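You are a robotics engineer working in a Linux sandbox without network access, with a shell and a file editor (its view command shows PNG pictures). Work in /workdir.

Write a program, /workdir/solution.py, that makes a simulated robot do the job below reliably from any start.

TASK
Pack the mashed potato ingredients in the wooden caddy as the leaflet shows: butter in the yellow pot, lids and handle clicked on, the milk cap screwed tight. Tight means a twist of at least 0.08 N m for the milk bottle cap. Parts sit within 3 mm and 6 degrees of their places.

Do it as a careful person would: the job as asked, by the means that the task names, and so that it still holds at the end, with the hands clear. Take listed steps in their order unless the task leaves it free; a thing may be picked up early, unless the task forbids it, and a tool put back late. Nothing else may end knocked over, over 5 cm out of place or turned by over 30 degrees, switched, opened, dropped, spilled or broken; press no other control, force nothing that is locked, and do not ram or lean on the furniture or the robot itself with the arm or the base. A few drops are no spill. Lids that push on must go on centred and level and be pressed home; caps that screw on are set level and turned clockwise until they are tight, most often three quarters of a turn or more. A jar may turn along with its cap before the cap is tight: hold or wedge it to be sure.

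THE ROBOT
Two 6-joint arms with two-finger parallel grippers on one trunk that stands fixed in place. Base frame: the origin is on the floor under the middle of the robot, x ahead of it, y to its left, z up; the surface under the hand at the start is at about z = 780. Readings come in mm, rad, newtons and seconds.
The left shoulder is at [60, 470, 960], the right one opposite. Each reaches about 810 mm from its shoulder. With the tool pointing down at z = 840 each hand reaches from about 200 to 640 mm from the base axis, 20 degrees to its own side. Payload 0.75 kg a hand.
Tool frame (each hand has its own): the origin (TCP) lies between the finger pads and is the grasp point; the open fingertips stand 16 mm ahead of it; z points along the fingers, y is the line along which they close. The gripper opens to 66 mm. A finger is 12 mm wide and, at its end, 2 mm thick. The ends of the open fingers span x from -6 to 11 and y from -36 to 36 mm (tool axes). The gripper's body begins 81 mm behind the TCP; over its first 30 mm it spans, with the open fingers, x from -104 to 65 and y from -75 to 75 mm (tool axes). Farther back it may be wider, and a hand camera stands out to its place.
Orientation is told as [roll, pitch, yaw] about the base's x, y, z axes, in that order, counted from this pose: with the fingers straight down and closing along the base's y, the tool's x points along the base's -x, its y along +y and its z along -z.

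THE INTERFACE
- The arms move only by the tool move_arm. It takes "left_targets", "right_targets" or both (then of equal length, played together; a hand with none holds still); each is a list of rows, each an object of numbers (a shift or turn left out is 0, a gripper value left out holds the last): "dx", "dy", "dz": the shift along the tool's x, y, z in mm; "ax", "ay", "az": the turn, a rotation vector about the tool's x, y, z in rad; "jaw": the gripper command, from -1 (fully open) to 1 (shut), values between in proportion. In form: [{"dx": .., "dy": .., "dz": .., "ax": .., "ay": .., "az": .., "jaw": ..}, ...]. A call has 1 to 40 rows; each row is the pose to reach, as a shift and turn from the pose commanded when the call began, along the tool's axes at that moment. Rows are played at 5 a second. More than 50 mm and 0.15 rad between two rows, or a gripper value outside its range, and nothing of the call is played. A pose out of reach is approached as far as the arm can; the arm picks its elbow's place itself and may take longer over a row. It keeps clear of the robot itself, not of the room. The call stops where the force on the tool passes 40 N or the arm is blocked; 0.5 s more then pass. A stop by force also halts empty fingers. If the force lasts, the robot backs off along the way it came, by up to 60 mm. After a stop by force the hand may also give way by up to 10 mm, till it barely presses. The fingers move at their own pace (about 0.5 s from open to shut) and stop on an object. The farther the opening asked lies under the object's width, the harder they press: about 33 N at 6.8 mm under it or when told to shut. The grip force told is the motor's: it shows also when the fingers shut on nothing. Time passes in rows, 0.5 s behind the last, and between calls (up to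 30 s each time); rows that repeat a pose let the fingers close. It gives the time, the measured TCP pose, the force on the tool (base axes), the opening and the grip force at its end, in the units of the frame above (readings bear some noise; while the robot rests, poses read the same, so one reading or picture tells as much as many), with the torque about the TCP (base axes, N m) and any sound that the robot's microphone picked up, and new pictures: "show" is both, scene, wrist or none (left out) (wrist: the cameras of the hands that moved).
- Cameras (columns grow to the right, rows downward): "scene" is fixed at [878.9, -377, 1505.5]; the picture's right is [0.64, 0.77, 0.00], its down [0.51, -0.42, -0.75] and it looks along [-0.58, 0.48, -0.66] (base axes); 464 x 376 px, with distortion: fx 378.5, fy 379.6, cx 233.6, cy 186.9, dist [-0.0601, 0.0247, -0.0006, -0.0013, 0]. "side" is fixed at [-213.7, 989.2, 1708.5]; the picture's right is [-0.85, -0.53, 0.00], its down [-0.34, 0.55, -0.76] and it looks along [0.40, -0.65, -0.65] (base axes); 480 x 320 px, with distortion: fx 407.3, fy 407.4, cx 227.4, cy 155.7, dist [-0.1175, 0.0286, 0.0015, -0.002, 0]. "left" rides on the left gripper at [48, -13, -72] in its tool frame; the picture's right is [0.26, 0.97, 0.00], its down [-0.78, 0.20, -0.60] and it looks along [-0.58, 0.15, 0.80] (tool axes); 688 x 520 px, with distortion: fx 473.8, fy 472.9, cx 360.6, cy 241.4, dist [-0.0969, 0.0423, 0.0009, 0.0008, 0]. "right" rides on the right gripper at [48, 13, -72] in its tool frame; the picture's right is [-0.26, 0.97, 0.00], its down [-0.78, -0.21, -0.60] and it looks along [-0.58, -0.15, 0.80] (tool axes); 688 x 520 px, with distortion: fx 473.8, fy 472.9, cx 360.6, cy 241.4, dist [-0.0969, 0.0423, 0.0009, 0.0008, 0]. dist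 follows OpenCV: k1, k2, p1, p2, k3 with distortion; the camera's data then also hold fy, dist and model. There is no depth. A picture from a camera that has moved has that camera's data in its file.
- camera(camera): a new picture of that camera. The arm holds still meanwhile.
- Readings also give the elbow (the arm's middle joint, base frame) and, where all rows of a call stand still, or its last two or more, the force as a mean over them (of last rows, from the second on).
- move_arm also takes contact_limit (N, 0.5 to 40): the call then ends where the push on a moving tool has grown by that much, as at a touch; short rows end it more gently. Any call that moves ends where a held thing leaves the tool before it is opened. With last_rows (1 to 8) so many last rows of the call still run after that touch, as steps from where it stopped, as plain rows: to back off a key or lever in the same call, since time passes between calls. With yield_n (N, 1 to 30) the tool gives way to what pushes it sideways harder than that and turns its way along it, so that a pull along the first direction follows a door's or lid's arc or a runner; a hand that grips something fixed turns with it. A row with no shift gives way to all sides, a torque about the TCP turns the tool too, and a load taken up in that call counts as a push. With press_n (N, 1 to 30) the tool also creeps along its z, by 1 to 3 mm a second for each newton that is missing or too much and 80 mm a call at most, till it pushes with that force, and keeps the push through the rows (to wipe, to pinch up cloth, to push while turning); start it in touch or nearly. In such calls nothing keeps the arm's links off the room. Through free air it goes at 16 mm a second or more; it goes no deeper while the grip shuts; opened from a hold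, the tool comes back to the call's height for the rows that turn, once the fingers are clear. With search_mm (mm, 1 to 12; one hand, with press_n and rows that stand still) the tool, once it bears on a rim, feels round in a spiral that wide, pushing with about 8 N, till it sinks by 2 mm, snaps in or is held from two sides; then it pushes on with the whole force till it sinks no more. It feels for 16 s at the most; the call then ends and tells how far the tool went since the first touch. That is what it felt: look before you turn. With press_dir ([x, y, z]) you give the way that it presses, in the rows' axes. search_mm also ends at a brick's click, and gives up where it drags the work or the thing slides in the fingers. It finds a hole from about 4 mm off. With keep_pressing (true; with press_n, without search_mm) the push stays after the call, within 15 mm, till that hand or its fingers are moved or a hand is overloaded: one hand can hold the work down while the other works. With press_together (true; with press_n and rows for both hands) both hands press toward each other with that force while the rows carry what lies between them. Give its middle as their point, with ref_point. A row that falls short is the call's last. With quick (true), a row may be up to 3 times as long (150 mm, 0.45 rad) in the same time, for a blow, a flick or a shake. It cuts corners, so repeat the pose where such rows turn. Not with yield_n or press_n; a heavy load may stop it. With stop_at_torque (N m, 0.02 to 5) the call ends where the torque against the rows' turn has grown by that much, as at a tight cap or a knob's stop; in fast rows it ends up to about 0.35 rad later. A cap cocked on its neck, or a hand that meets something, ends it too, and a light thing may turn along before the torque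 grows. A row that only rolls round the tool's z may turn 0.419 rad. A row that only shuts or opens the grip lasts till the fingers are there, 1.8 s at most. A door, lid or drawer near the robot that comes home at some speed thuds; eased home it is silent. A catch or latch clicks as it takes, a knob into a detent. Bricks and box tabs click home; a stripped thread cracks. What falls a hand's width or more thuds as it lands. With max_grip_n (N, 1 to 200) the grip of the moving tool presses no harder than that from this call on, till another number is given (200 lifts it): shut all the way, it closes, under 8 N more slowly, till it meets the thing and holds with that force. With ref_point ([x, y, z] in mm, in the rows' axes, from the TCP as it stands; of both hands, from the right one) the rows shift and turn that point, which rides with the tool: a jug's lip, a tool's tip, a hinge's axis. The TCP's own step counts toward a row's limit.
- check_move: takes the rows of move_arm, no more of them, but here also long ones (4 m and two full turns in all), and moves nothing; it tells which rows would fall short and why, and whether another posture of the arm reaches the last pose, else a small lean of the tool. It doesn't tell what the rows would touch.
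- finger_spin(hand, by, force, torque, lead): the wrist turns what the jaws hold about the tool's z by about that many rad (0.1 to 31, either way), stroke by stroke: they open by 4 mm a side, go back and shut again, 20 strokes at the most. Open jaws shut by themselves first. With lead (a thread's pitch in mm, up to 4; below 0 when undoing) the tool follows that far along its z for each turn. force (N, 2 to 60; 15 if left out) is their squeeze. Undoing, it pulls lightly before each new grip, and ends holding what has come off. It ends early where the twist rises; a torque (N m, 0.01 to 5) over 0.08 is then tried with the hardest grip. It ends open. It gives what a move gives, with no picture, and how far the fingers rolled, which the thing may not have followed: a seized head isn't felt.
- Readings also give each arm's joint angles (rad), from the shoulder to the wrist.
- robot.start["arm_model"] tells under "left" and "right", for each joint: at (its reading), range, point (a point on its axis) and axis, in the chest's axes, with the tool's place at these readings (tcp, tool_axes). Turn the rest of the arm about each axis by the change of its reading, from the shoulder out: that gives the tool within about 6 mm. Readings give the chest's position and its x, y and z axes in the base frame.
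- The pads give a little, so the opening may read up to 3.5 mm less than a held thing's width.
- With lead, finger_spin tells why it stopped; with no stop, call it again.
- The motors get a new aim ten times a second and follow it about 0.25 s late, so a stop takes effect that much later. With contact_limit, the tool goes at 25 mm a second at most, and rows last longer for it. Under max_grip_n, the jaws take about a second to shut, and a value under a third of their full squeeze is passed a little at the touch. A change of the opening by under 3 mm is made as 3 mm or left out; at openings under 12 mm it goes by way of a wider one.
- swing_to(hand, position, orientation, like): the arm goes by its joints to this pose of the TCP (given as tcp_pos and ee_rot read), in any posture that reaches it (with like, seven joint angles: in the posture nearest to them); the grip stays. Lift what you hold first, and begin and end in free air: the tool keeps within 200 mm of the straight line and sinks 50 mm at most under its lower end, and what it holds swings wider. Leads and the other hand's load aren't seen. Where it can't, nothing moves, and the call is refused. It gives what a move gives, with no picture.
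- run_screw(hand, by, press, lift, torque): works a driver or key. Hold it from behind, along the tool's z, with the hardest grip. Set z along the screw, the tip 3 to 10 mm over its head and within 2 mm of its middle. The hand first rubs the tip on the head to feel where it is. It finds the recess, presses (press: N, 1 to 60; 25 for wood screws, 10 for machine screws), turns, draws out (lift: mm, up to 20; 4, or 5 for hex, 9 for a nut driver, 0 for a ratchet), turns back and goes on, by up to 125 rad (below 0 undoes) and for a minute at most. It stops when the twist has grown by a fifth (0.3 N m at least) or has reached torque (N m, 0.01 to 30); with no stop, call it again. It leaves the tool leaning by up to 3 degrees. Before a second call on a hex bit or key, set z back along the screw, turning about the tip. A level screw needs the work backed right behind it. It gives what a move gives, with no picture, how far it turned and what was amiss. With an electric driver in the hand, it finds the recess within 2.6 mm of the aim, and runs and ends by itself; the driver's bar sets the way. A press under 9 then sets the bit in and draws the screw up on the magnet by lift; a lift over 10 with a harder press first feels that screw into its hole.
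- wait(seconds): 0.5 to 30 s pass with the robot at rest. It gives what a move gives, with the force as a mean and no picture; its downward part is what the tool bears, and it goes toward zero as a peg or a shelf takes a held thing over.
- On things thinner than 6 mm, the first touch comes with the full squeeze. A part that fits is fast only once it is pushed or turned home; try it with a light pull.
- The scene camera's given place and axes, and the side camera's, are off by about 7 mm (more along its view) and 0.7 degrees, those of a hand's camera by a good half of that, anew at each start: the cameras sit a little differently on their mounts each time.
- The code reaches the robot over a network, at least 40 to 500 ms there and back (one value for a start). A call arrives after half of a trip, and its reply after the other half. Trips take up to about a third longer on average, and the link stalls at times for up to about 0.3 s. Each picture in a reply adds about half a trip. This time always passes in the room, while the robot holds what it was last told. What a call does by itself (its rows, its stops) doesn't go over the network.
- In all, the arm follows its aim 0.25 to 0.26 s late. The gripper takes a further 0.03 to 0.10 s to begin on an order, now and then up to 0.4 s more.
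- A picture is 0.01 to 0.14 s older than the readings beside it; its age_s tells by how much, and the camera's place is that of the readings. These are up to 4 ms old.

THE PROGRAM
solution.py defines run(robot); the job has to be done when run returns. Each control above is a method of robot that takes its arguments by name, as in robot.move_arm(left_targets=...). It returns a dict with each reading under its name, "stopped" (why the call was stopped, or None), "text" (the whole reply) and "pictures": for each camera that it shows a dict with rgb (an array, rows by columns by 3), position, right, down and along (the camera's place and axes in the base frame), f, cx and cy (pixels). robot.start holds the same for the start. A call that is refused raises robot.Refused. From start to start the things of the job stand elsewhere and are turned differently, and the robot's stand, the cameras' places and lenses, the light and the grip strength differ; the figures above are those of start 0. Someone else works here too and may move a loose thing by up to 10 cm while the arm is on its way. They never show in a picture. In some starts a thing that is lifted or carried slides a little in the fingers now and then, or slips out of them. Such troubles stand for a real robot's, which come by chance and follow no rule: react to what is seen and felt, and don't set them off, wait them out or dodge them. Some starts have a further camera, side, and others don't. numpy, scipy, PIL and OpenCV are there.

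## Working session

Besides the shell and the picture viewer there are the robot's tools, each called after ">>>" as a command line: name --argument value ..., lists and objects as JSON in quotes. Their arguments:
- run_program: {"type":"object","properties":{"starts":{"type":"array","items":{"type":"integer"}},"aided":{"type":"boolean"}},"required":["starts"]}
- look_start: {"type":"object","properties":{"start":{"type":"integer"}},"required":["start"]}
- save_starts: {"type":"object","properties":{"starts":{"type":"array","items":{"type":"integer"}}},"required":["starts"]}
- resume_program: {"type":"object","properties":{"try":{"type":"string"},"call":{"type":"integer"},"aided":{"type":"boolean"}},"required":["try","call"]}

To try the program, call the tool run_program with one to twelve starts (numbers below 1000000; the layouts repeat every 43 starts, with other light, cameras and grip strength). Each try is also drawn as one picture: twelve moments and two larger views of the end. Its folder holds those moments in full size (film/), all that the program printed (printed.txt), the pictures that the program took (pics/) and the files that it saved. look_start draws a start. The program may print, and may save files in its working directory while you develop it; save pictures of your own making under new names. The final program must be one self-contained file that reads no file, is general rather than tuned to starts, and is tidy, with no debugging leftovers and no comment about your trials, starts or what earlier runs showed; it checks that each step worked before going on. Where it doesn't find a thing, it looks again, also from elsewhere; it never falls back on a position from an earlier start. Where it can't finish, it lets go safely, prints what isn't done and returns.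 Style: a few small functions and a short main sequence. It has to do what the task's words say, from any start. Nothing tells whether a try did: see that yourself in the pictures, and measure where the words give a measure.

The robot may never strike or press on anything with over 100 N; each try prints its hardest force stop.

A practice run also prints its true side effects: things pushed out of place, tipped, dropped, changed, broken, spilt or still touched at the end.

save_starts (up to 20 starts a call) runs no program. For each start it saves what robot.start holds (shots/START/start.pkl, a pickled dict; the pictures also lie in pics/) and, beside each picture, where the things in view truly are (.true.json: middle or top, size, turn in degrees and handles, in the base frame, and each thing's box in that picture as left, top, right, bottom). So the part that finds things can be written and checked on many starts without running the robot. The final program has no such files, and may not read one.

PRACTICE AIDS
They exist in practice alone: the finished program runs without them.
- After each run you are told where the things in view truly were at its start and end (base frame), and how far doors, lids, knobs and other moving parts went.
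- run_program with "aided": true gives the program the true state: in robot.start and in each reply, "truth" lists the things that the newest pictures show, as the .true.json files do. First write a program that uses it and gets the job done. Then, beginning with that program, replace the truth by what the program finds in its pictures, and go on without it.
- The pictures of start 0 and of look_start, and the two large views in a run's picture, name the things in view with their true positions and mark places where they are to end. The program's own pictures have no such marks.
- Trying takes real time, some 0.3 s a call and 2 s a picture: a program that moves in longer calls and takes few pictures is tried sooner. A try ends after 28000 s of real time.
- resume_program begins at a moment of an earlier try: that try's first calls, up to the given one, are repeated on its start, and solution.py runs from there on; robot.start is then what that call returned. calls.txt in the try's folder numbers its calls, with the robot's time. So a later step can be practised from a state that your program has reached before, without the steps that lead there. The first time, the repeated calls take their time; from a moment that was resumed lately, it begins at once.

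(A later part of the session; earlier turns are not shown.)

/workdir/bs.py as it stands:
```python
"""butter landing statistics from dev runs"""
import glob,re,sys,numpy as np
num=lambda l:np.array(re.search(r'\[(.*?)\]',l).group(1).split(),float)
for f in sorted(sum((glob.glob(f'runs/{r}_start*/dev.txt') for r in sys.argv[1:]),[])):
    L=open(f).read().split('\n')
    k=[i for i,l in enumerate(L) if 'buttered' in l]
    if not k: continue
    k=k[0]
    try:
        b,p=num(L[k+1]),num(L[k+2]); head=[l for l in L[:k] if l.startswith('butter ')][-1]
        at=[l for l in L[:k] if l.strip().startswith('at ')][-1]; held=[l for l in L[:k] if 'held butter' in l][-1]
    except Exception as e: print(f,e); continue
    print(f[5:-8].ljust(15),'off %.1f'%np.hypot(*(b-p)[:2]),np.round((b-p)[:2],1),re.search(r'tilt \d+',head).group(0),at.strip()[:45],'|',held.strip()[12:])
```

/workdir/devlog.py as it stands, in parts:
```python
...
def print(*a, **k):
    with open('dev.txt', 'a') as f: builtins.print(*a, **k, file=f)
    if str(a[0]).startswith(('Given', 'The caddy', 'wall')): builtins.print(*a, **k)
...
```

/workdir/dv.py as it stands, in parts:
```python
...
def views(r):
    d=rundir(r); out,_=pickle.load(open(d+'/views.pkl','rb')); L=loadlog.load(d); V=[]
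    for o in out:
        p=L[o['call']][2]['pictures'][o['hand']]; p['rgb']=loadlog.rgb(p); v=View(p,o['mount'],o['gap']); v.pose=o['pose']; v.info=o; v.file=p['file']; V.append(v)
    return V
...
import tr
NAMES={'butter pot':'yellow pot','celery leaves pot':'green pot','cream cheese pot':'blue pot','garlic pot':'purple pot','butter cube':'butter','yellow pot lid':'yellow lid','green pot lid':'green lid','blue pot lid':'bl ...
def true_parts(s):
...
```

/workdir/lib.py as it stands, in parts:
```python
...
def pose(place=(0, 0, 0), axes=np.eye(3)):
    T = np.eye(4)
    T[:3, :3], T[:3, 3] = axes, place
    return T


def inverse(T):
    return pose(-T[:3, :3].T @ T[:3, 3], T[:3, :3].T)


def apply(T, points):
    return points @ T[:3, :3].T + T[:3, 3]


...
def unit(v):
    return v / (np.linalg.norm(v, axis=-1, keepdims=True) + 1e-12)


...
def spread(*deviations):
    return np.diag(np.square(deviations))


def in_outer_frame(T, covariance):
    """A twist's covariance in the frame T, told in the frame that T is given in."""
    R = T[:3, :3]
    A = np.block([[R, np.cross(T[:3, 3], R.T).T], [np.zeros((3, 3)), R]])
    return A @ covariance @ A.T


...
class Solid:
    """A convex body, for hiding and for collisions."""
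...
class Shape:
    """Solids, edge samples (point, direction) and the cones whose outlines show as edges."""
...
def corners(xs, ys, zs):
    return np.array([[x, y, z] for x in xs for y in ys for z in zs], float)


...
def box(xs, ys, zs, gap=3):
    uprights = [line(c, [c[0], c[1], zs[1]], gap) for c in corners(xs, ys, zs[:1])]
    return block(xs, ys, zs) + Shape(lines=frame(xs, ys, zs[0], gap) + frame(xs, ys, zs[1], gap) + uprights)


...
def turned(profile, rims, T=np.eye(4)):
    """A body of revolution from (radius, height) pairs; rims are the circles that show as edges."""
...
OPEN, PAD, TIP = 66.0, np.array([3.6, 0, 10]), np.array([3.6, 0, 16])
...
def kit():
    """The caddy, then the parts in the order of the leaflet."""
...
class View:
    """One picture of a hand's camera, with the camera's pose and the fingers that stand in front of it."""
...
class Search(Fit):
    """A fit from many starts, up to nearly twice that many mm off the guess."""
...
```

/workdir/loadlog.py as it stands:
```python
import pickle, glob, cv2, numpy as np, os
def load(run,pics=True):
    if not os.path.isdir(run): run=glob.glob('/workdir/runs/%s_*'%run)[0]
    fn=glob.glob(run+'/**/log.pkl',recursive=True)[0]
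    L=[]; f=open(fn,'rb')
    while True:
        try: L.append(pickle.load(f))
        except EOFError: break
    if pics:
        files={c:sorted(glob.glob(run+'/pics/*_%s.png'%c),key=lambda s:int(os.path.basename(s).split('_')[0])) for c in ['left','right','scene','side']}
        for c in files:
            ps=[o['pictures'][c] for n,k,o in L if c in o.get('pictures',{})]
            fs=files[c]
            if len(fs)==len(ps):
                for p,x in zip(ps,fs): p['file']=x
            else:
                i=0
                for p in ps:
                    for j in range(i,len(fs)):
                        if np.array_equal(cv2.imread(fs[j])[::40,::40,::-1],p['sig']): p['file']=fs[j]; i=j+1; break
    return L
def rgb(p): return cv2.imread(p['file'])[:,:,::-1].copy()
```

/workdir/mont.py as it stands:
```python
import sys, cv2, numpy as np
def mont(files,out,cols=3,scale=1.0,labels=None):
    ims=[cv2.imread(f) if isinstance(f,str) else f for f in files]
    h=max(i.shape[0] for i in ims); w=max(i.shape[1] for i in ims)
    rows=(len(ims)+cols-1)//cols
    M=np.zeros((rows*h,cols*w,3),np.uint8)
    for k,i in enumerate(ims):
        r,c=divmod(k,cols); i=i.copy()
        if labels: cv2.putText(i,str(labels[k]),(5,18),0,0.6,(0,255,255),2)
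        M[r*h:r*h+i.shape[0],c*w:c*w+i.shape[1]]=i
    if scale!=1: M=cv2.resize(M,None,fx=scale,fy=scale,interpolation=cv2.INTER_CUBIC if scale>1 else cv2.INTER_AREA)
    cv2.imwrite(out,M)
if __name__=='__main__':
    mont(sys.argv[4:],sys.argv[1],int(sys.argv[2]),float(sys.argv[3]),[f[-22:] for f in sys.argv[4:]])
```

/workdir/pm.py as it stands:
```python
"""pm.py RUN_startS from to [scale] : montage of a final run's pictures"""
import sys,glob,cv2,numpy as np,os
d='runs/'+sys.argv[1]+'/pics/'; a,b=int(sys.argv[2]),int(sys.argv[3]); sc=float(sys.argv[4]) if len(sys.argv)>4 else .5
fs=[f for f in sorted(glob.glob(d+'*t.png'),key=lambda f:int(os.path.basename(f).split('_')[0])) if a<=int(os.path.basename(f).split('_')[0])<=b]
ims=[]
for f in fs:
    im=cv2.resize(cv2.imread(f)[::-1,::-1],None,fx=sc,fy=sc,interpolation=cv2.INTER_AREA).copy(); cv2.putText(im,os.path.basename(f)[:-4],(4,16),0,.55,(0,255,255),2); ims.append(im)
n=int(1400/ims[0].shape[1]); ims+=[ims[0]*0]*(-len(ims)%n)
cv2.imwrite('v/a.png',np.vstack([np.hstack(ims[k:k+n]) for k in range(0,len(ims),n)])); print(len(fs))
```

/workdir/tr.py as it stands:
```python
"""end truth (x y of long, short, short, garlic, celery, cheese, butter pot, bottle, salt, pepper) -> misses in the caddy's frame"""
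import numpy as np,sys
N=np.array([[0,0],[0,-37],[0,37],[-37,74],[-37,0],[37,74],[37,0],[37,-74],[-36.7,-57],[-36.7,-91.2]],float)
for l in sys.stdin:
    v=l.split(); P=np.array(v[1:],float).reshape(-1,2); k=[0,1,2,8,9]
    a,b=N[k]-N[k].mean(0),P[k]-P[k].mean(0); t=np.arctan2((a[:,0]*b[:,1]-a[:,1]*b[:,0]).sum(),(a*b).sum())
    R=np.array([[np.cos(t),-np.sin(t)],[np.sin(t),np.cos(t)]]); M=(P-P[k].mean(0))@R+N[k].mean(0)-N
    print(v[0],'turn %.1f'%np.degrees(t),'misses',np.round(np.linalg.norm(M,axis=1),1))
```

View /workdir/v/a.png

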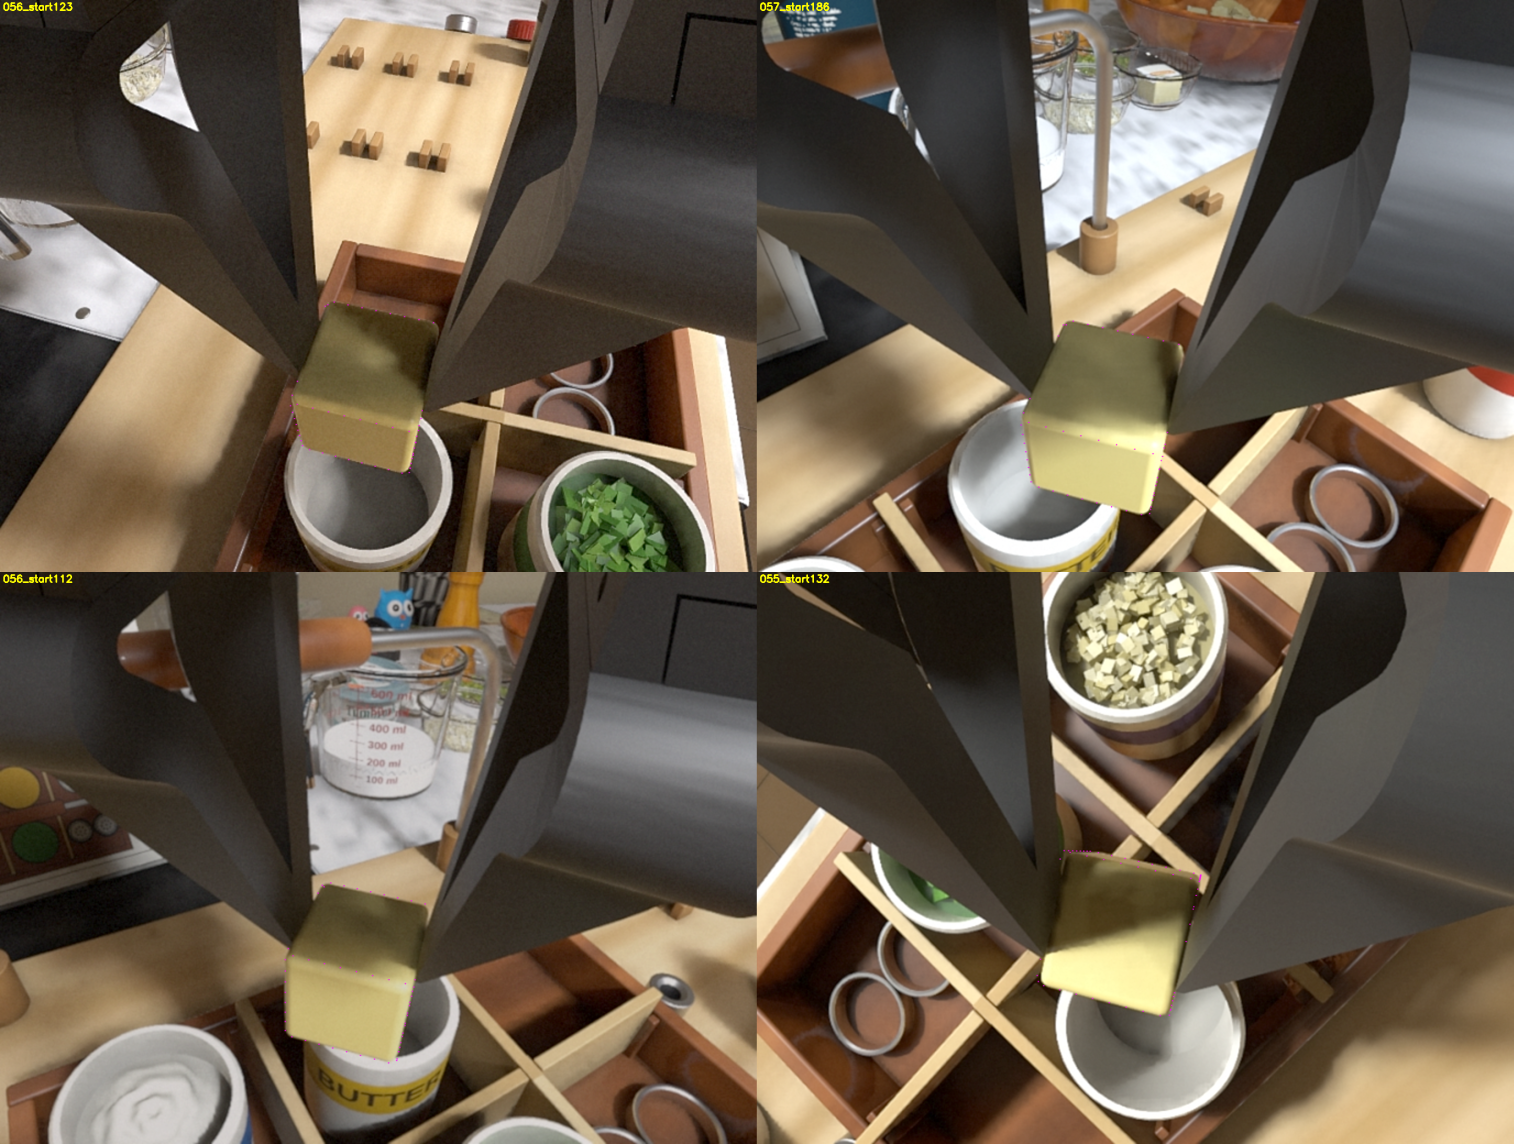

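```bash
cd /workdir && cat > bb.py <<'E'
"""bb.py runs: butter errors in the levelled tool frame: perception, placing, landing"""
from dv import *
import sys
rows=[]
for d in sorted(sum((glob.glob(f'/workdir/runs/{r}_start*') for r in sys.argv[1:]),[])):
    try:
        out,_=pickle.load(open(d+'/views.pkl','rb')); L=loadlog.load(d,False)
        k=[i for i,o in enumerate(out) if o['held']=='butter' and any(n=='yellow pot' for n,T in o['items'])][-1]; o=out[k]
        tr=lambda o:{t['name']:t for t in L[o['call']][2]['truth']}
        t0,t1=tr(o),tr(out[k+1])
        B=[T for n,T in o['items'] if n=='butter'][-1]; P=[T for n,T in o['items'] if n=='yellow pot'][-1]
        tool=o['pose']@inverse(o['mount']); y=unit(tool[:3,1]*[1,1,0]); x=np.cross(y,-Z); R=np.array([x,y,Z])
        rel=lambda t:np.array(t['butter cube']['centre'])-t['butter pot']['centre']
        est=apply(B,12.5*Z)-apply(P,28*Z); guess=apply(tool@o['grasp'],12.5*Z)
        cen=apply(inverse(tool),apply(B,12.5*Z))
        tilt=np.degrees(np.arcsin(tool[2,0]))
        row=[*(R@(est-rel(t0))),*(R@(apply(B,12.5*Z)-guess))[[0,2]],np.degrees(B[:3,2]@x),t0['butter cube']['tilt'],tilt,*(R@rel(t1))[:2]]
        rows.append(row); print(d[14:].ljust(14),'fit-true %5.1f %5.1f %5.1f | fit-guess %5.1f %5.1f | lean %5.1f true %4.1f | tool %5.0f | landed %5.1f %5.1f'%tuple(row))
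    except Exception as e: print(d,repr(e))
rows=np.array(rows); print('mean',rows.mean(0).round(1)); print('sd  ',rows.std(0).round(1))
print(np.corrcoef(rows.T)[-2].round(2))
E
python3 bb.py 045 055 056 057
```

```text
045_start44    fit-true  -1.9   0.2  -2.5 | fit-guess  -2.6  -1.3 | lean  -0.2 true  1.0 | tool   -20 | landed   2.1   2.4
045_start47    fit-true  -1.1  -0.1  -1.5 | fit-guess  -3.0  -0.5 | lean   0.3 true  1.0 | tool   -25 | landed   4.4   0.5
045_start49    fit-true  -1.7   0.9  -1.5 | fit-guess  -1.4  -1.3 | lean  -0.5 true  1.0 | tool   -25 | landed   3.8  -2.4
045_start51    fit-true  -1.4  -0.2  -1.5 | fit-guess  -2.0  -0.9 | lean  -3.0 true  1.0 | tool   -15 | landed  -2.9   1.3
045_start54    fit-true   0.0  -0.9  -0.8 | fit-guess  -1.8  -1.6 | lean   1.5 true  0.0 | tool   -10 | landed   3.1   0.7
045_start58    fit-true  -1.5  -0.8  -2.4 | fit-guess  -1.4  -1.4 | lean   1.7 true  1.0 | tool   -15 | landed   3.1   0.7
045_start60    fit-true  -1.6   0.2  -2.0 | fit-guess  -2.4  -3.1 | lean  -0.3 true  1.0 | tool   -20 | landed   5.0  -0.5
045_start61    fit-true  -1.5  -0.0  -1.8 | fit-guess  -1.5  -1.2 | lean  -0.4 true  1.0 | tool   -15 | landed   0.7   0.7
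045_start62    fit-true  -2.1   0.1  -2.5 | fit-guess  -2.7  -0.8 | lean   0.4 true  0.0 | tool   -25 | landed   5.0  -0.5
045_start64    fit-true  -0.0   0.0  -1.9 | fit-guess  -0.6  -0.8 | lean   0.2 true  1.0 | tool    -0 | landed   2.0   0.0
045_start65    fit-true  -1.1  -0.6  -1.2 | fit-guess  -1.5  -0.9 | lean  -0.1 true  1.0 | tool   -15 | landed   0.7   0.7
045_start66    fit-true  -0.2  -0.7  -0.9 | fit-guess  -0.3   0.7 | lean   1.5 true  1.0 | tool    -5 | landed   3.9   1.3
055_start100   fit-true  -0.3   0.3  -1.8 | fit-guess  -1.1  -1.3 | lean   1.6 true  1.0 | tool   -10 | landed   3.3  -1.5
055_start101   fit-true  -0.6   0.7  -1.7 | fit-guess  -0.8  -1.2 | lean   1.5 true  1.0 | tool   -10 | landed   3.6  -0.2
055_start106   fit-true  -1.9   1.2  -3.1 | fit-guess  -2.9  -0.5 | lean   2.7 true  2.0 | tool   -25 | landed   4.8   1.4
055_start107   fit-true  -0.4  -0.3  -2.4 | fit-guess  -0.5  -0.9 | lean   0.1 true  1.0 | tool     0 | landed  -0.0   1.0
055_start117   fit-true  -1.0   0.2  -1.5 | fit-guess  -0.6  -2.3 | lean   1.4 true  0.0 | tool    -1 | landed   1.9   0.5
055_start120   fit-true  -1.8  -0.1  -1.6 | fit-guess  -1.6  -1.8 | lean  -0.3 true  1.0 | tool   -20 | landed   2.0   3.6
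055_start129   fit-true  -0.5  -0.0  -1.3 | fit-guess  -0.2  -2.1 | lean   2.3 true  1.0 | tool    -1 | landed   3.4  -1.2
055_start132   fit-true   0.2  -0.2  -0.7 | fit-guess   0.7   0.9 | lean   0.0 true  0.0 | tool    40 | landed   0.0   0.0
055_start136   fit-true  -0.6   0.3  -1.9 | fit-guess   0.3  -1.1 | lean   1.1 true  0.0 | tool    -0 | landed  -0.6   1.9
055_start138   fit-true  -0.8  -0.2  -1.3 | fit-guess  -1.7  -5.0 | lean  -1.5 true  1.0 | tool   -25 | landed  -2.9   1.4
055_start142   fit-true  -1.6  -0.1  -0.8 | fit-guess  -1.5  -0.6 | lean  -1.7 true  0.0 | tool   -20 | landed  -2.2  -0.2
055_start161   fit-true  -1.7   0.3  -2.7 | fit-guess  -0.7  -1.0 | lean   1.1 true  1.0 | tool     0 | landed   3.5   2.1
056_start110   fit-true  -0.5  -0.5  -0.2 | fit-guess   0.4  -1.0 | lean  -1.5 true  1.0 | tool    35 | landed  -2.5   1.4
056_start112   fit-true  -0.7   0.2  -1.2 | fit-guess  -1.9  -0.8 | lean  -3.1 true  1.0 | tool   -15 | landed  -4.3   2.8
056_start113   fit-true  -0.7  -0.5  -1.0 | fit-guess  -1.2  -0.9 | lean   1.3 true  1.0 | tool    -5 | landed   1.7   1.0
056_start114   fit-true  -1.5  -0.4  -2.5 | fit-guess  -1.7  -2.2 | lean  -0.6 true  1.0 | tool   -15 | landed   3.1   0.7
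056_start116   fit-true  -0.6   0.2  -2.2 | fit-guess  -1.4  -1.6 | lean  -0.5 true  1.0 | tool   -14 | landed   2.6   1.5
056_start119   fit-true  -0.7  -0.7  -1.2 | fit-guess  -0.5  -0.9 | lean   1.2 true  0.0 | tool    -5 | landed   3.1   0.7
056_start121   fit-true  -2.4   0.3  -2.1 | fit-guess  -2.1  -1.1 | lean   0.8 true  1.0 | tool   -30 | landed   2.1  -0.7
056_start122   fit-true  -0.9   0.2  -3.1 | fit-guess  -0.5  -0.9 | lean   0.7 true  1.0 | tool     0 | landed   4.0   0.9
056_start123   fit-true  -0.7  -0.6  -1.7 | fit-guess  -0.5  -0.8 | lean   1.8 true  0.0 | tool    -0 | landed   6.0   0.1
056_start135   fit-true  -1.5  -0.4  -1.1 | fit-guess  -2.0  -1.0 | lean  -0.0 true  1.0 | tool   -25 | landed   1.9  -1.2
056_start143   fit-true  -1.3  -0.6  -2.2 | fit-guess  -0.3  -1.0 | lean   2.1 true  1.0 | tool   -10 | landed   3.6  -0.1
056_start144   fit-true  -1.6  -0.9  -2.4 | fit-guess  -1.8  -2.6 | lean  -0.4 true  1.0 | tool   -15 | landed   2.7  -0.7
057_start131   fit-true  -0.4   0.4  -2.6 | fit-guess  -0.7  -1.2 | lean   0.8 true  1.0 | tool    -0 | landed   3.0   2.0
057_start134   fit-true  -1.7   0.4  -1.6 | fit-guess  -3.2  -1.7 | lean   0.4 true  1.0 | tool   -24 | landed   3.4   2.1
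057_start137   fit-true  -1.4  -0.4  -1.3 | fit-guess  -1.3  -1.5 | lean  -0.2 true  1.0 | tool   -15 | landed   2.8   1.5
057_start139   fit-true  -1.4   0.3  -2.0 | fit-guess  -1.2  -1.1 | lean   2.3 true  0.0 | tool    -6 | landed   4.1  -1.0
057_start140   fit-true  -0.5  -0.4  -1.2 | fit-guess  -2.1  -0.8 | lean   2.1 true  0.0 | tool    -5 | landed   4.5   0.4
057_start141   fit-true  -0.7  -0.7  -1.7 | fit-guess  -0.3  -0.7 | lean   1.5 true  0.0 | tool     0 | landed   4.7  -1.7
057_start149   fit-true  -0.9   0.3  -1.4 | fit-guess  -2.7  -0.1 | lean   3.3 true  0.0 | tool   -25 | landed   1.9   0.6
057_start157   fit-true  -1.8   0.3  -1.2 | fit-guess  -2.9  -1.5 | lean  -1.9 true  1.0 | tool   -20 | landed  -0.5   0.9
057_start166   fit-true  -0.6  -0.2  -1.4 | fit-guess  -0.1  -0.4 | lean   1.5 true  1.0 | tool    -0 | landed   3.9   1.3
057_start179   fit-true  -0.5  -0.4  -1.5 | fit-guess  -0.9  -0.6 | lean   1.3 true  1.0 | tool    -0 | landed   2.7  -0.7
057_start186   fit-true  -1.1  -0.1  -1.7 | fit-guess  -1.4  -1.6 | lean   1.6 true  0.0 | tool   -10 | landed   5.8   0.0
057_start204   fit-true  -0.1   0.0  -1.8 | fit-guess  -0.4  -0.7 | lean   0.8 true  1.0 | tool     0 | landed   2.0   1.0
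mean [-1.  -0.1 -1.7 -1.3 -1.2  0.5  0.8 -9.7  2.3  0.6]
sd   [ 0.6  0.5  0.6  0.9  0.9  1.4  0.5 13.5  2.3  1.2]
[-0.1   0.02 -0.42 -0.06  0.11  0.72 -0.09 -0.12  1.   -0.35]
```

```bash
cd /workdir && sed -n '/^class Solid/,$p' src/a_geom.py; grep -n "import" src/a_geom.py
```

```text
class Solid:
    """A convex body, for hiding and for collisions."""

    def __init__(self, corners):
        self.corners = np.array(corners, float)
        hull = ConvexHull(self.corners)
        self.planes = hull.equations[np.unique(hull.equations.round(4), axis=0, return_index=True)[1]]
        self.facets = self.corners[hull.simplices]

    def moved(self, T):
        solid = copy(self)
        solid.corners, solid.facets, solid.planes = apply(T, self.corners), apply(T, self.facets), self.planes @ inverse(T)
        return solid

    def dots(self, gap):
        """Points on the surface, about that far apart."""
        found = [self.corners]
        for facet in self.facets:
            n = int(np.linalg.norm(facet - np.roll(facet, 1, axis=0), axis=1).max() / gap) + 1
            found.append(np.array([(i, j, n - i - j) for i in range(n + 1) for j in range(n + 1 - i)]) @ facet / n)
        found = np.vstack(found)
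        return found[np.unique(np.round(found / gap), axis=0, return_index=True)[1]]

    def distance(self, points):
        return (points @ self.planes[:, :3].T + self.planes[:, 3]).max(-1)

    def hides(self, eye, points, grown):
        a = self.planes[:, :3] @ eye + self.planes[:, 3] - grown
        b = points @ self.planes[:, :3].T + self.planes[:, 3] - grown
        t = a / (a - b + 1e-12)
        enter = np.where((a > 0) & (b < 0), t, 0).max(1)
        leave = np.where((a < 0) & (b > 0), t, 1).min(1)
        return (enter < leave) & ~((a > 0) & (b > 0)).any(1)


class Shape:
    """Solids, edge samples (point, direction) and the cones whose outlines show as edges."""

    def __init__(self, solids=(), lines=(), cones=()):
        self.solids, self.lines, self.cones = list(solids), list(lines), list(cones)

    def __add__(self, other):
        return Shape(self.solids + other.solids, self.lines + other.lines, self.cones + other.cones)

    def moved(self, T):
        return Shape([solid.moved(T) for solid in self.solids],
                     [np.c_[apply(T, rows[:, :3]), rows[:, 3:] @ T[:3, :3].T] for rows in self.lines],
                     [(T @ own, *sizes) for own, *sizes in self.cones])

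    def edges(self, eye):
        found = list(self.lines)
        for T, r0, z0, r1, z1 in self.cones:
            x, y, z = apply(inverse(T), eye)
            cosine = (r0 + (r1 - r0) / (z1 - z0) * (z - z0)) / max(np.hypot(x, y), 1e-6)
            for side in (1, -1) if abs(cosine) < 1 else ():
                angle = np.arctan2(y, x) + side * np.arccos(cosine)
                out = np.array([np.cos(angle), np.sin(angle), 0])
                found.append(line(apply(T, r0 * out + z0 * Z), apply(T, r1 * out + z1 * Z), 3))
        return np.vstack(found)

    def hides(self, eye, points, grown=-0.4):
        hidden = np.zeros(len(points), bool)
        for solid in self.solids:
            hidden |= solid.hides(eye, points, grown)
        return hidden

    def clearance(self, points, enough):
        """The least distance to the points, or `enough` if it is more."""
        for solid in self.solids:
            near = ((points > solid.corners.min(0) - enough) & (points < solid.corners.max(0) + enough)).all(1)
            enough = solid.distance(points[near]).min(initial=enough)
        return enough

    def dots(self, gap):
        return np.vstack([solid.dots(gap) for solid in self.solids])


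def clearance(points, bodies, enough=15.0):
    """The least distance between points and (shape, pose) pairs, or `enough` if it is more."""
    for shape, T in bodies:
        own = apply(T, np.vstack([solid.corners for solid in shape.solids]))
        near = ((points > own.min(0) - enough) & (points < own.max(0) + enough)).all(1)
        if near.any():
            enough = shape.clearance(apply(inverse(T), points[near]), enough)
    return enough


def line(a, b, gap):
    a, b = np.array(a, float), np.array(b, float)
    n = max(int(np.linalg.norm(b - a) / gap), 1)
    return np.c_[a + np.outer((np.arange(n) + 0.5) / n, b - a), np.tile(unit(b - a), (n, 1))]


def circle(radius, z, n, T=np.eye(4)):
    angle = np.arange(n) * 2 * np.pi / n
    out = np.c_[np.cos(angle), np.sin(angle), np.zeros(n)]
    return np.c_[apply(T, radius * out + z * Z), np.cross(Z, out) @ T[:3, :3].T]


def corners(xs, ys, zs):
    return np.array([[x, y, z] for x in xs for y in ys for z in zs], float)


def frame(xs, ys, z, gap):
    ring = corners(xs, ys, [z])[[0, 1, 3, 2]]
    return [line(a, b, gap) for a, b in zip(ring, np.roll(ring, 1, axis=0))]


def block(xs, ys, zs):
    return Shape([Solid(corners(xs, ys, zs))])


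def box(xs, ys, zs, gap=3):
    uprights = [line(c, [c[0], c[1], zs[1]], gap) for c in corners(xs, ys, zs[:1])]
    return block(xs, ys, zs) + Shape(lines=frame(xs, ys, zs[0], gap) + frame(xs, ys, zs[1], gap) + uprights)


def prism(outline, ys):
    """A solid from an outline of (x, z) pairs."""
    return Shape([Solid([[x, y, z] for x, z in outline for y in ys])])


def turned(profile, rims, T=np.eye(4)):
    """A body of revolution from (radius, height) pairs; rims are the circles that show as edges."""
    shape = Shape(lines=[circle(r, z, int(10 + 1.4 * r), T) for r, z in rims])
    for (r0, z0), (r1, z1) in zip(profile, profile[1:]):
        if z1 > z0:
            ends = np.vstack([circle(r0, z0, 16, T), circle(r1, z1, 16, T)])[:, :3]
            shape += Shape([Solid(ends)], cones=[(T, r0, z0, r1, z1)])
    return shape


def rod(a, b, radius, rimmed):
    """A cylinder between two points of the plane y = 0."""
    x, _, z = np.subtract(b, a)
    profile = [(radius, 0), (radius, np.hypot(x, z))]
    return turned(profile, profile * rimmed, pose(a, turn(np.arctan2(x, z) * Y)))
6:from collections import namedtuple
7:from contextlib import suppress
8:from copy import copy
9:from functools import cached_property, lru_cache, partial
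10:from itertools import chain, islice, product, takewhile
11:from operator import itemgetter
13:import cv2
14:import numpy as np
15:from scipy.spatial import ConvexHull
16:from scipy.spatial.transform import Rotation
```

```bash
cd /workdir && cat > bf.py <<'E'
"""bf.py: refit the held and the resting butter with other models; errors against the truth (tool frame)"""
from dv import *
import sys
from multiprocessing import Pool
K={p.name:p for p in kit()}
def rounded(half,r):
    c=half-r
    rods=sum((turned([(r,-c),(r,c)],[],pose(12.5*Z,np.roll(np.eye(3),k,0))@pose(at)) for k in range(3) for at in corners((-c,c),(-c,c),[0])),Shape())
    return Shape([Solid(np.vstack([s.corners for s in rods.solids]))],cones=rods.cones)
def sharp(h): return box((-h,h),(-h,h),(12.5-h,12.5+h))
M={'now':sharp(12.2),'s11.9':sharp(11.9),'s11.6':sharp(11.6),'r1.5':rounded(12.5,1.5),'r2':rounded(12.5,2),'r2.5':rounded(12.5,2.5),'r3':rounded(12.5,3),'12/2':rounded(12,2),'12.2/2':rounded(12.2,2)}
def one(d):
    out,_=pickle.load(open(d+'/views.pkl','rb')); L=loadlog.load(d)
    k=[i for i,o in enumerate(out) if o['held']=='butter' and any(n=='yellow pot' for n,T in o['items'])][-1]; o=out[k]
    def view(o):
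        p=L[o['call']][2]['pictures'][o['hand']]; p['rgb']=loadlog.rgb(p); v=View(p,o['mount'],o['gap']); v.pose=o['pose']; return v
    v=view(o); t0={t['name']:t for t in L[o['call']][2]['truth']}
    P=[T for n,T in o['items'] if n=='yellow pot'][-1]
    tool=o['pose']@inverse(o['mount']); y=unit(tool[:3,1]*[1,1,0]); x=np.cross(y,-Z); R=np.array([x,y,Z])
    rel=np.array(t0['butter cube']['centre'])-t0['butter pot']['centre']
    res={}
    for n,s in M.items():
        doubt=in_outer_frame(inverse(o['grasp'])@pose(PAD),spread(1.5,.5,2,.015,.04,.012))
        f=Search(s,tool@o['grasp'],doubt,[v],[],6); B=f.pose
        res[n]=[*(R@(apply(B,12.5*Z)-apply(P,28*Z)-rel)),np.degrees(B[:3,2]@x),f.quality,f.count]
    return res
if __name__=='__main__':
    D=sorted(sum((glob.glob(f'/workdir/runs/{r}_start*') for r in sys.argv[1:]),[]))
    with Pool(4) as p: Rs=p.map(one,D)
    for n in M:
        a=np.array([r[n] for r in Rs]); print(n.ljust(7),'mean',a.mean(0).round(2),'sd',a.std(0).round(2),'min q %.2f n %d'%tuple(a.min(0)[4:]))
E
nproc; time python3 bf.py 045 055 056 057
```

```text
2
now     mean [-1.03 -0.08 -1.7   0.52  0.85 52.31] sd [0.62 0.45 0.63 1.37 0.04 1.84] min q 0.73 n 48
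s11.9   mean [ 0.08 -0.3  -0.15 -0.16  0.85 48.9 ] sd [0.43 0.46 0.63 1.42 0.05 1.4 ] min q 0.72 n 45
s11.6   mean [ 1.21 -0.5   1.4  -0.96  0.83 51.42] sd [0.64 0.46 0.68 1.63 0.06 2.  ] min q 0.67 n 48
r1.5    mean [-1.01  0.08 -1.61 -0.35  0.88 43.17] sd [0.55 0.44 0.61 0.64 0.05 2.3 ] min q 0.75 n 38
r2      mean [-0.57  0.07 -0.97 -0.63  0.9  40.77] sd [0.48 0.44 0.6  0.94 0.05 2.72] min q 0.73 n 33
r2.5    mean [-0.11  0.06 -0.29 -0.79  0.89 34.04] sd [0.5  0.45 0.62 0.99 0.06 2.24] min q 0.72 n 28
r3      mean [ 0.2   0.05  0.1  -0.96  0.87 33.77] sd [0.64 0.45 0.92 1.05 0.06 2.1 ] min q 0.69 n 28
12/2    mean [ 1.14 -0.29  1.31 -1.24  0.87 38.96] sd [0.63 0.46 0.86 0.68 0.06 2.81] min q 0.70 n 33
12.2/2  mean [ 0.48 -0.16  0.5  -0.96  0.9  36.44] sd [0.5  0.44 0.68 0.84 0.05 3.02] min q 0.72 n 29
real	0m8.060s
user	0m14.168s
sys	0m0.594s
```

```bash
cd /workdir && cat > bg.py <<'E'
from bf import *
M.update({'r1.8':rounded(12.5,1.8),'12.3/1.5':rounded(12.3,1.5),'12.35/2':rounded(12.35,2)})
def landed(d):
    out,_=pickle.load(open(d+'/views.pkl','rb')); L=loadlog.load(d,False)
    k=[i for i,o in enumerate(out) if o['held']=='butter' and any(n=='yellow pot' for n,T in o['items'])][-1]; o=out[k]
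    t={t['name']:t for t in L[out[k+1]['call']][2]['truth']}; t0={t['name']:t for t in L[o['call']][2]['truth']}
    tool=o['pose']@inverse(o['mount']); y=unit(tool[:3,1]*[1,1,0]); x=np.cross(y,-Z)
    return x@(np.array(t['butter cube']['centre'])-t['butter pot']['centre']),t0['butter cube']['tilt'],np.degrees((tool@o['grasp'])[:3,2]@x)
D=sorted(sum((glob.glob(f'/workdir/runs/{r}_start*') for r in sys.argv[1:]),[]))
Rs=[one(d) for d in D]; y,tt,gl=np.array([landed(d) for d in D]).T
now=np.array([r['now'] for r in Rs])
for n in list(M)+['guess']:
    a=np.array([r[n] for r in Rs]) if n!='guess' else np.c_[now[:,:3]*0,gl]
    A=np.c_[np.ones(len(y)),now[:,3]-a[:,3]]; b=y+now[:,0]
    c=np.linalg.lstsq(A,b,rcond=None)[0]
    print(n.ljust(9),'bias',a.mean(0)[:4].round(2),'landing = %.2f + %.2f * false lean, rest %.2f'%(*c,(b-A@c).std()),'| |lean|-true tilt rms %.2f'%np.sqrt(np.mean((abs(a[:,3])-tt)**2)))
E
python3 bg.py 045 055 056 057
```

```text
now       bias [-1.03 -0.08 -1.7   0.52] landing = 1.27 + 0.00 * false lean, rest 2.35 | |lean|-true tilt rms 1.13
s11.9     bias [ 0.08 -0.3  -0.15 -0.16] landing = 0.72 + 0.80 * false lean, rest 2.15 | |lean|-true tilt rms 0.95
s11.6     bias [ 1.21 -0.5   1.4  -0.96] landing = 0.47 + 0.54 * false lean, rest 2.21 | |lean|-true tilt rms 1.28
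r1.5      bias [-1.01  0.08 -1.61 -0.35] landing = 0.23 + 1.19 * false lean, rest 1.60 | |lean|-true tilt rms 0.55
r2        bias [-0.57  0.07 -0.97 -0.63] landing = 0.19 + 0.94 * false lean, rest 1.59 | |lean|-true tilt rms 0.83
r2.5      bias [-0.11  0.06 -0.29 -0.79] landing = 0.11 + 0.88 * false lean, rest 1.69 | |lean|-true tilt rms 0.98
r3        bias [ 0.2   0.05  0.1  -0.96] landing = 0.11 + 0.78 * false lean, rest 1.81 | |lean|-true tilt rms 1.16
12/2      bias [ 1.14 -0.29  1.31 -1.24] landing = -0.62 + 1.07 * false lean, rest 1.51 | |lean|-true tilt rms 1.02
12.2/2    bias [ 0.48 -0.16  0.5  -0.96] landing = -0.21 + 1.00 * false lean, rest 1.55 | |lean|-true tilt rms 0.91
r1.8      bias [-0.74  0.08 -1.23 -0.54] landing = 0.20 + 1.00 * false lean, rest 1.57 | |lean|-true tilt rms 0.68
12.3/1.5  bias [-0.24 -0.07 -0.5  -0.51] landing = -0.01 + 1.24 * false lean, rest 1.60 | |lean|-true tilt rms 0.54
12.35/2   bias [-0.   -0.04 -0.19 -0.85] landing = -0.05 + 0.97 * false lean, rest 1.61 | |lean|-true tilt rms 0.91
guess     bias [ 0.    0.    0.   -0.05] landing = 0.44 + 1.43 * false lean, rest 1.44 | |lean|-true tilt rms 0.72
```

```bash
cd /workdir && sed -n 130,215p src/e_find.py; cat src/g_survey.py
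```

```text
        values, seen = view.evidence("edge", edges[:, :3] @ R + own[:, None, :3, 3], edges[:, 3:] @ R)
        total, count = total + (values * seen).sum(1), count + seen.sum(1)
    return total / (count + 0.3 * len(edges))


def ground(points, margin=0):
    """The height of what lies under the points, with the board taken as wider by a margin."""
    x, y = points[..., 0], points[..., 1]
    on_board = (x > BOARD_X[0] - margin) & (x < BOARD_X[1] + margin) & (np.abs(y) < BOARD_Y[1] + margin)
    return np.where((np.abs(x) < 72) & (np.abs(y) < 109), FLOOR, np.where(on_board, 0, TABLE))


def rests(part, ys, lying):
    """Poses in which a round part can rest between two values of y: upright, astride the board's edge, or lying."""
    radius, found = part.profile[0][0], []

    def add(axes, feet):
        poses = np.tile(pose(axes=axes), (len(feet), 1, 1))
        poses[:, :3, 3] = feet
        found.append(poses[(feet[:, 1] > min(ys)) & (feet[:, 1] < max(ys))])

    step = 7 if lying else 4
    spots = np.dstack(np.meshgrid(np.arange(-170, 200, step), np.arange(min(ys), max(ys), step), 0)).reshape(-1, 3)
    spots = spots + np.outer(ground(spots), Z)
    if lying:
        for heading in np.arange(0, 6.2, np.pi / 9):
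            axes = turn(heading * Z) @ turn(np.pi / 2 * Y)
            add(axes, spots + radius * Z - axes[:, 2] * part.height / 2)
        return np.vstack(found)
    add(np.eye(3), spots)
    if part.closes and part.seat.packed:
        add(np.eye(3), part.home[:3, 3] + corners(range(-15, 16, 3), range(-15, 16, 3), (0, 4)))
    for edge, over in product(frame(BOARD_X, BOARD_Y, 0, 4), np.arange(-0.1 * radius, radius, 3)):
        along = edge[0, 3:]
        axes = turn(np.arcsin(min(-TABLE / (radius + over), 0.7)) * along)
        add(axes, edge[:, :3] + over * axes @ np.cross(along, Z))
    return np.vstack(found)


def falls(part):
    """Poses in which a long part can have come down, with its foot about where it was last known to be."""
    last, found = levelled(part.last, ground(part.last[:3, 3])), []
    feet = last @ [pose(by) for by in corners(range(-16, 17, 8), range(-24, 25, 3), (0, 12))]
    for yaw, roll in product(np.linspace(-0.2, 0.2, 11), np.linspace(-2, 2, 21)):
        axes = turn(yaw * Z) @ turn(roll * X)
        found.append(feet @ pose(-(part.dots @ axes[2]).min() * Z, axes))
    return np.vstack(found)


def refit(part, guess, views, bodies, sideways):
    """The best fit of a part's edges near a guess."""
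    widths = (6, 4, 2, 1) if sideways > 2 else (3, 2, 1)
    spins = np.arange(0, 1.5, 0.26) if isinstance(part, Cube) else [0]
    fits = [Fit(part.shape, guess @ pose(axes=turn(spin * Z)), part.rest_doubt(guess, sideways), views, bodies, widths)
            for spin in spins]
    return max(fits, key=lambda fit: fit.quality)


def best_rest(part, views, bodies, ys, lying):
    """The score and pose of the best place for a part in the views."""
    poses, scoring = (rests(part, ys, lying), part_scores) if isinstance(part, Round) else (falls(part), edge_scores)
    score = partial(scoring, part, views)
    scores = np.concatenate([score(poses[k:k + 8000]) for k in range(0, len(poses), 8000)])
    middles, found = poses[:, :3, 3] + poses[:, :3, 2] * part.height / 2, []
    for _ in range(20):
        k = scores.argmax()
        if clearance(apply(poses[k], part.dots[part.dots[:, 2] > part.height / 5]), bodies) > -4:
            fit = refit(part, climb(score, poses[k], part.rest_doubt(poses[k], 2), 3, 64), views, bodies, 2)
            misses = sum(np.linalg.norm((place - fit.pose)[:3, 3]) < 12 for place in part.missed)
            found.append((np.sqrt(score(fit.pose[None])[0] * fit.quality) - 0.06 * misses, fit.pose))
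            isinstance(part, Round) or print('      cand', '%.2f %.2f %.2f' % (scores[k], score(fit.pose[None])[0], fit.quality), fmt(apply(fit.pose, part.height / 2 * Z)), fmt(fit.pose[:3, 2]))  # dev
        scores[(np.linalg.norm(middles - middles[k], axis=1) < 15) & (poses[:, :3, 2] @ poses[k, :3, 2] > 0.97)] = 0
        if len(found) == 6:
            break
    return max(found, key=first, default=(0, None))


# ---------------------------------------------------------------- surveying the table

CLOSE_UPS = [((40, -40), 200, 0.9), ((20, 0), 200, 0.0), ((0, -20), 200, 1.7)]
SURVEY = [((0, 0), 340, 0.0), ((0, 20), 330, 1.5), ((0, 190), 370, 0.7), ((10, 320), 390, 1.5), ((-10, 440), 370, 1.3),
          ((-40, 420), 380, 0.0), ((-30, 230), 380, 0.0), ((60, 380), 370, 0.6)]
EASIEST_FIRST = ["lid", "pot", "cube", "bottle", "cap", "shaker", "top"]


def survey(bench, arm, stops):
    """Pictures of the arm's own side of the table; they calibrate the arm as long as nothing is packed."""
    park(bench, arm.other)
    arm.set_jaws(OPEN)
    views = []
    for (x, y), distance, heading in stops:
        with suppress(Trouble):
            aim(bench, arm, (x, arm.side * y, 0), distance, heading, 1.15 if distance > 250 else 0.95)
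        views.append(look(arm))
        if not any(part.packed for part in bench.parts):
            locate(arm, views[-1], bench.things(bench.caddy))
        views[-1].balance([bench.caddy.body])
    return views


def seek(bench, part, views, ys, enough):
    """Takes the likeliest place for a part between two values of y as its pose, if it scores enough."""
    ignored = [part, part.seat] if part.closes and part.seat.packed else [part]
    for view in views:
        view.mask = view.clear(bench.things(bench.caddy, *ignored))
    bodies = bench.things(*ignored) + [(BOARD, np.eye(4))]
    score, T = best_rest(part, views, bodies, ys, False)
    if score < 0.6 and part.height > 40:
        score, T = max((score, T), best_rest(part, views, bodies, ys, True), key=first)
    print('    seek', part.name, '%.2f' % score, T is not None and fmt([*T[:3, 3], np.degrees(np.arccos(T[2, 2]))]))  # dev
    part.pose = T if score > enough - part.leniency else None
    return part.pose is not None


def find_parts(bench, arm):
    """Surveys one side of the table for the parts that belong there."""
    views = survey(bench, arm, SURVEY)
    lost = [part for part in bench.parts if part.pose is None and part.side == arm.side]
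    for part in sorted(lost, key=lambda part: (EASIEST_FIRST.index(part.kind), part.name)):
        seek(bench, part, views, (-20 * arm.side, 540 * arm.side), 0.4)


def find_again(bench, part):
    """Looks for a part about the place where it was last known to be, then on both sides of the table."""
    if part.last is not None:
        x, y = part.last[:2, 3]
        arm = bench.arms[int(y < 0)]
        views = survey(bench, arm, [((x, abs(y)), 340, heading) for heading in (0, 0.75, 1.5)])
        if seek(bench, part, views, (y - 140, y + 140), 0.52):
            return
    for arm in bench.arms[::part.side]:
        if seek(bench, part, survey(bench, arm, SURVEY), (-120 * arm.side, 600 * arm.side), 0.42):
            return
    part.missed.clear()
    raise Trouble(f"the {part.name} is not to be seen")
```

```bash
cd /workdir && cat > bh.py <<'E'
from bf import *
def data(d):
    out,_=pickle.load(open(d+'/views.pkl','rb')); L=loadlog.load(d)
    k=[i for i,o in enumerate(out) if o['held']=='butter' and any(n=='yellow pot' for n,T in o['items'])][-1]; o=out[k]
    p=L[o['call']][2]['pictures'][o['hand']]; p['rgb']=loadlog.rgb(p); v=View(p,o['mount'],o['gap']); v.pose=o['pose']
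    t={t['name']:t for t in L[out[k+1]['call']][2]['truth']}
    tool=o['pose']@inverse(o['mount']); y=unit(tool[:3,1]*[1,1,0]); x=np.cross(y,-Z); R=np.array([x,y])
    return o,v,tool,R,R@(np.array(t['butter cube']['centre'])-t['butter pot']['centre']),[T for n,T in o['items'] if n=='butter'][-1]
D=[data(d) for d in sorted(sum((glob.glob(f'/workdir/runs/{r}_start*') for r in sys.argv[1:]),[]))]
for n,s in [('now',sharp(12.2)),('s12',sharp(12)),('s11.9',sharp(11.9)),('12.3/1.5',rounded(12.3,1.5)),('12.35/2',rounded(12.35,2))]:
  for pitch in (.04,.012,.006,.002):
    e=[];q=[]
    for o,v,tool,R,landed,B0 in D:
        f=Search(s,tool@o['grasp'],in_outer_frame(inverse(o['grasp'])@pose(PAD),spread(1.5,.5,2,.015,pitch,.012)),[v],[],6); B=f.pose
        e.append(landed-R@(apply(B,12.5*Z)-apply(B0,12.5*Z))-1.3*np.degrees(R@(B0[:3,2]-B[:3,2]))); q.append(f.quality)
    e=np.array(e); r=np.hypot(*e.T)
    print(n.ljust(9),pitch,'mean',e.mean(0).round(1),'sd',e.std(0).round(1),'rms %.1f'%np.sqrt((r**2).mean()),'>3:',(r>3).sum(),'of',len(r),'q %.2f min %.2f'%(np.mean(q),min(q)))
E
python3 bh.py 045 055 056 057
```

```text
now       0.04 mean [2.3 0.6] sd [2.3 1.2] rms 3.5 >3: 30 of 48 q 0.85 min 0.73
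now       0.012 mean [1.8 0.6] sd [1.6 1.2] rms 2.7 >3: 19 of 48 q 0.83 min 0.70
now       0.006 mean [1.7 0.6] sd [1.6 1.2] rms 2.6 >3: 17 of 48 q 0.82 min 0.71
now       0.002 mean [1.6 0.6] sd [1.5 1.2] rms 2.6 >3: 16 of 48 q 0.82 min 0.71
s12       0.04 mean [0.9 0.8] sd [2.4 1.2] rms 2.9 >3: 22 of 48 q 0.85 min 0.72
s12       0.012 mean [0.9 0.9] sd [1.5 1.2] rms 2.3 >3: 8 of 48 q 0.84 min 0.73
s12       0.006 mean [0.9 0.9] sd [1.5 1.2] rms 2.3 >3: 8 of 48 q 0.83 min 0.73
s12       0.002 mean [0.8 0.9] sd [1.5 1.2] rms 2.3 >3: 8 of 48 q 0.83 min 0.73
s11.9     0.04 mean [0.3 1. ] sd [2.3 1.2] rms 2.8 >3: 15 of 48 q 0.85 min 0.72
s11.9     0.012 mean [0.5 1. ] sd [1.5 1.2] rms 2.2 >3: 7 of 48 q 0.84 min 0.72
s11.9     0.006 mean [0.4 1. ] sd [1.5 1.2] rms 2.2 >3: 7 of 48 q 0.83 min 0.72
s11.9     0.002 mean [0.4 1. ] sd [1.5 1.2] rms 2.2 >3: 8 of 48 q 0.83 min 0.72
12.3/1.5  0.04 mean [0.2 0.5] sd [1.7 1.2] rms 2.1 >3: 7 of 48 q 0.88 min 0.73
12.3/1.5  0.012 mean [0.6 0.5] sd [1.5 1.2] rms 2.1 >3: 8 of 48 q 0.88 min 0.72
12.3/1.5  0.006 mean [0.7 0.5] sd [1.5 1.2] rms 2.1 >3: 8 of 48 q 0.87 min 0.72
12.3/1.5  0.002 mean [0.8 0.5] sd [1.5 1.2] rms 2.1 >3: 8 of 48 q 0.87 min 0.72
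12.35/2   0.04 mean [-0.5  0.5] sd [1.8 1.2] rms 2.3 >3: 8 of 48 q 0.90 min 0.72
12.35/2   0.012 mean [0.3 0.4] sd [1.5 1.2] rms 2.0 >3: 6 of 48 q 0.87 min 0.71
12.35/2   0.006 mean [0.5 0.4] sd [1.5 1.2] rms 2.1 >3: 7 of 48 q 0.87 min 0.70
12.35/2   0.002 mean [0.5 0.4] sd [1.6 1.2] rms 2.1 >3: 8 of 48 q 0.87 min 0.70
```

```bash
cd /workdir; ls runs/063_start1022/pics | grep png | sed 's/.png//' | sort -n | head -70 | tr '\n' ' '; python3 pm.py 063_start1022 50 125 0.4
```

```text
000_left 000_right 000_scene 000_side 006_left 008_left 013_left 016_left 018_left 021_left 024_left 027_left 029_left 032_left 036_right 039_right 043_right 046_right 048_right 051_right 053_right 056_right 058_right 061_right 068_right 070_right 073_right 080_left 082_left 085_left 091_right 103_left 106_left 113_left 117_left 124_left 127_left 133_left 137_left 141_left 145_left 148_left 165_right 168_right 177_left 180_left 185_left 188_left 193_left 195_left 199_left 203_left 205_left 214_right 222_left 226_left 230_left 233_left 237_left 240_left 246_left 250_left 254_left 257_left 259_left 269_right 278_left 281_left 285_left 289_left 17
```

View /workdir/v/a.png

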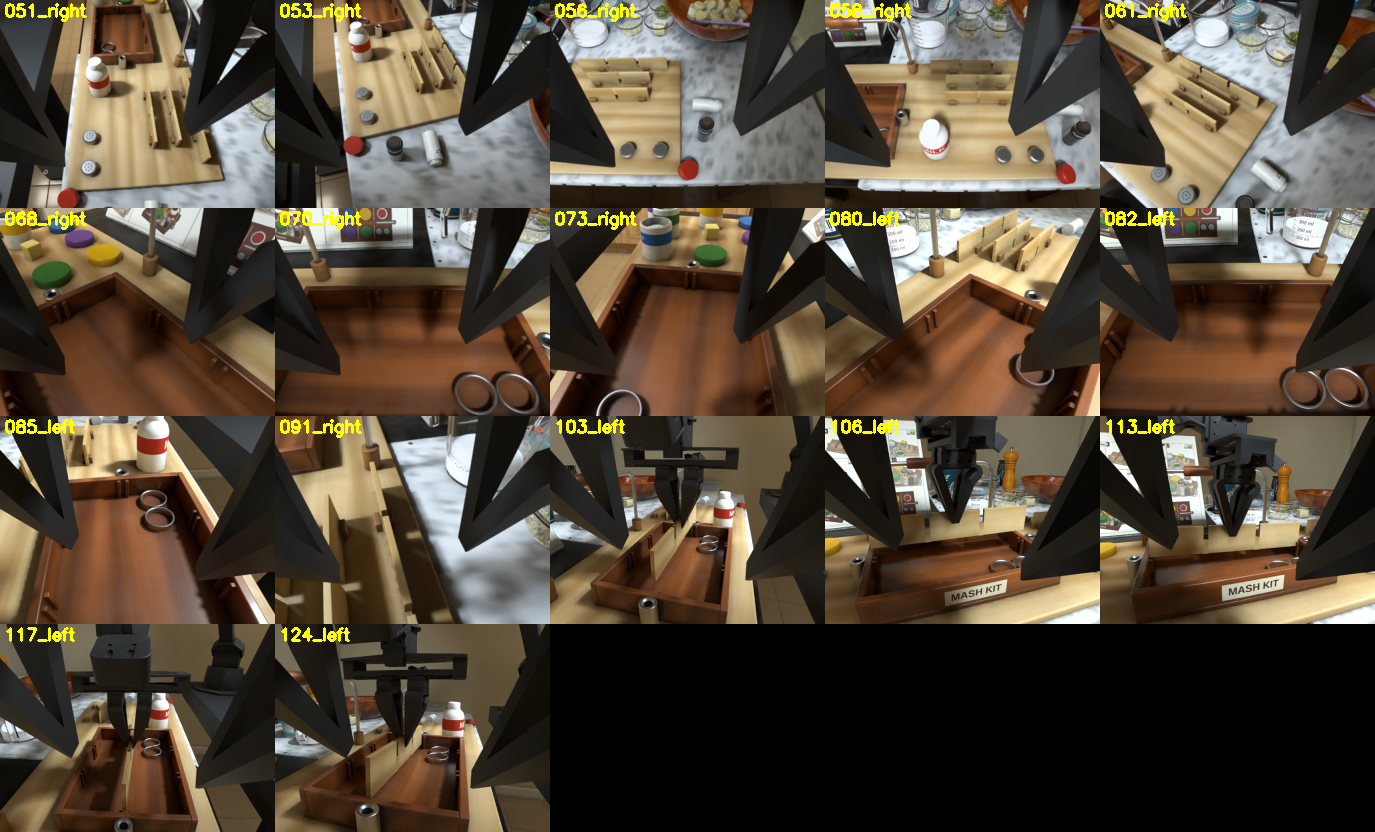

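```bash
cd /workdir && python3 pm.py 063_start1022 103 170 0.66
```

```text
13
```

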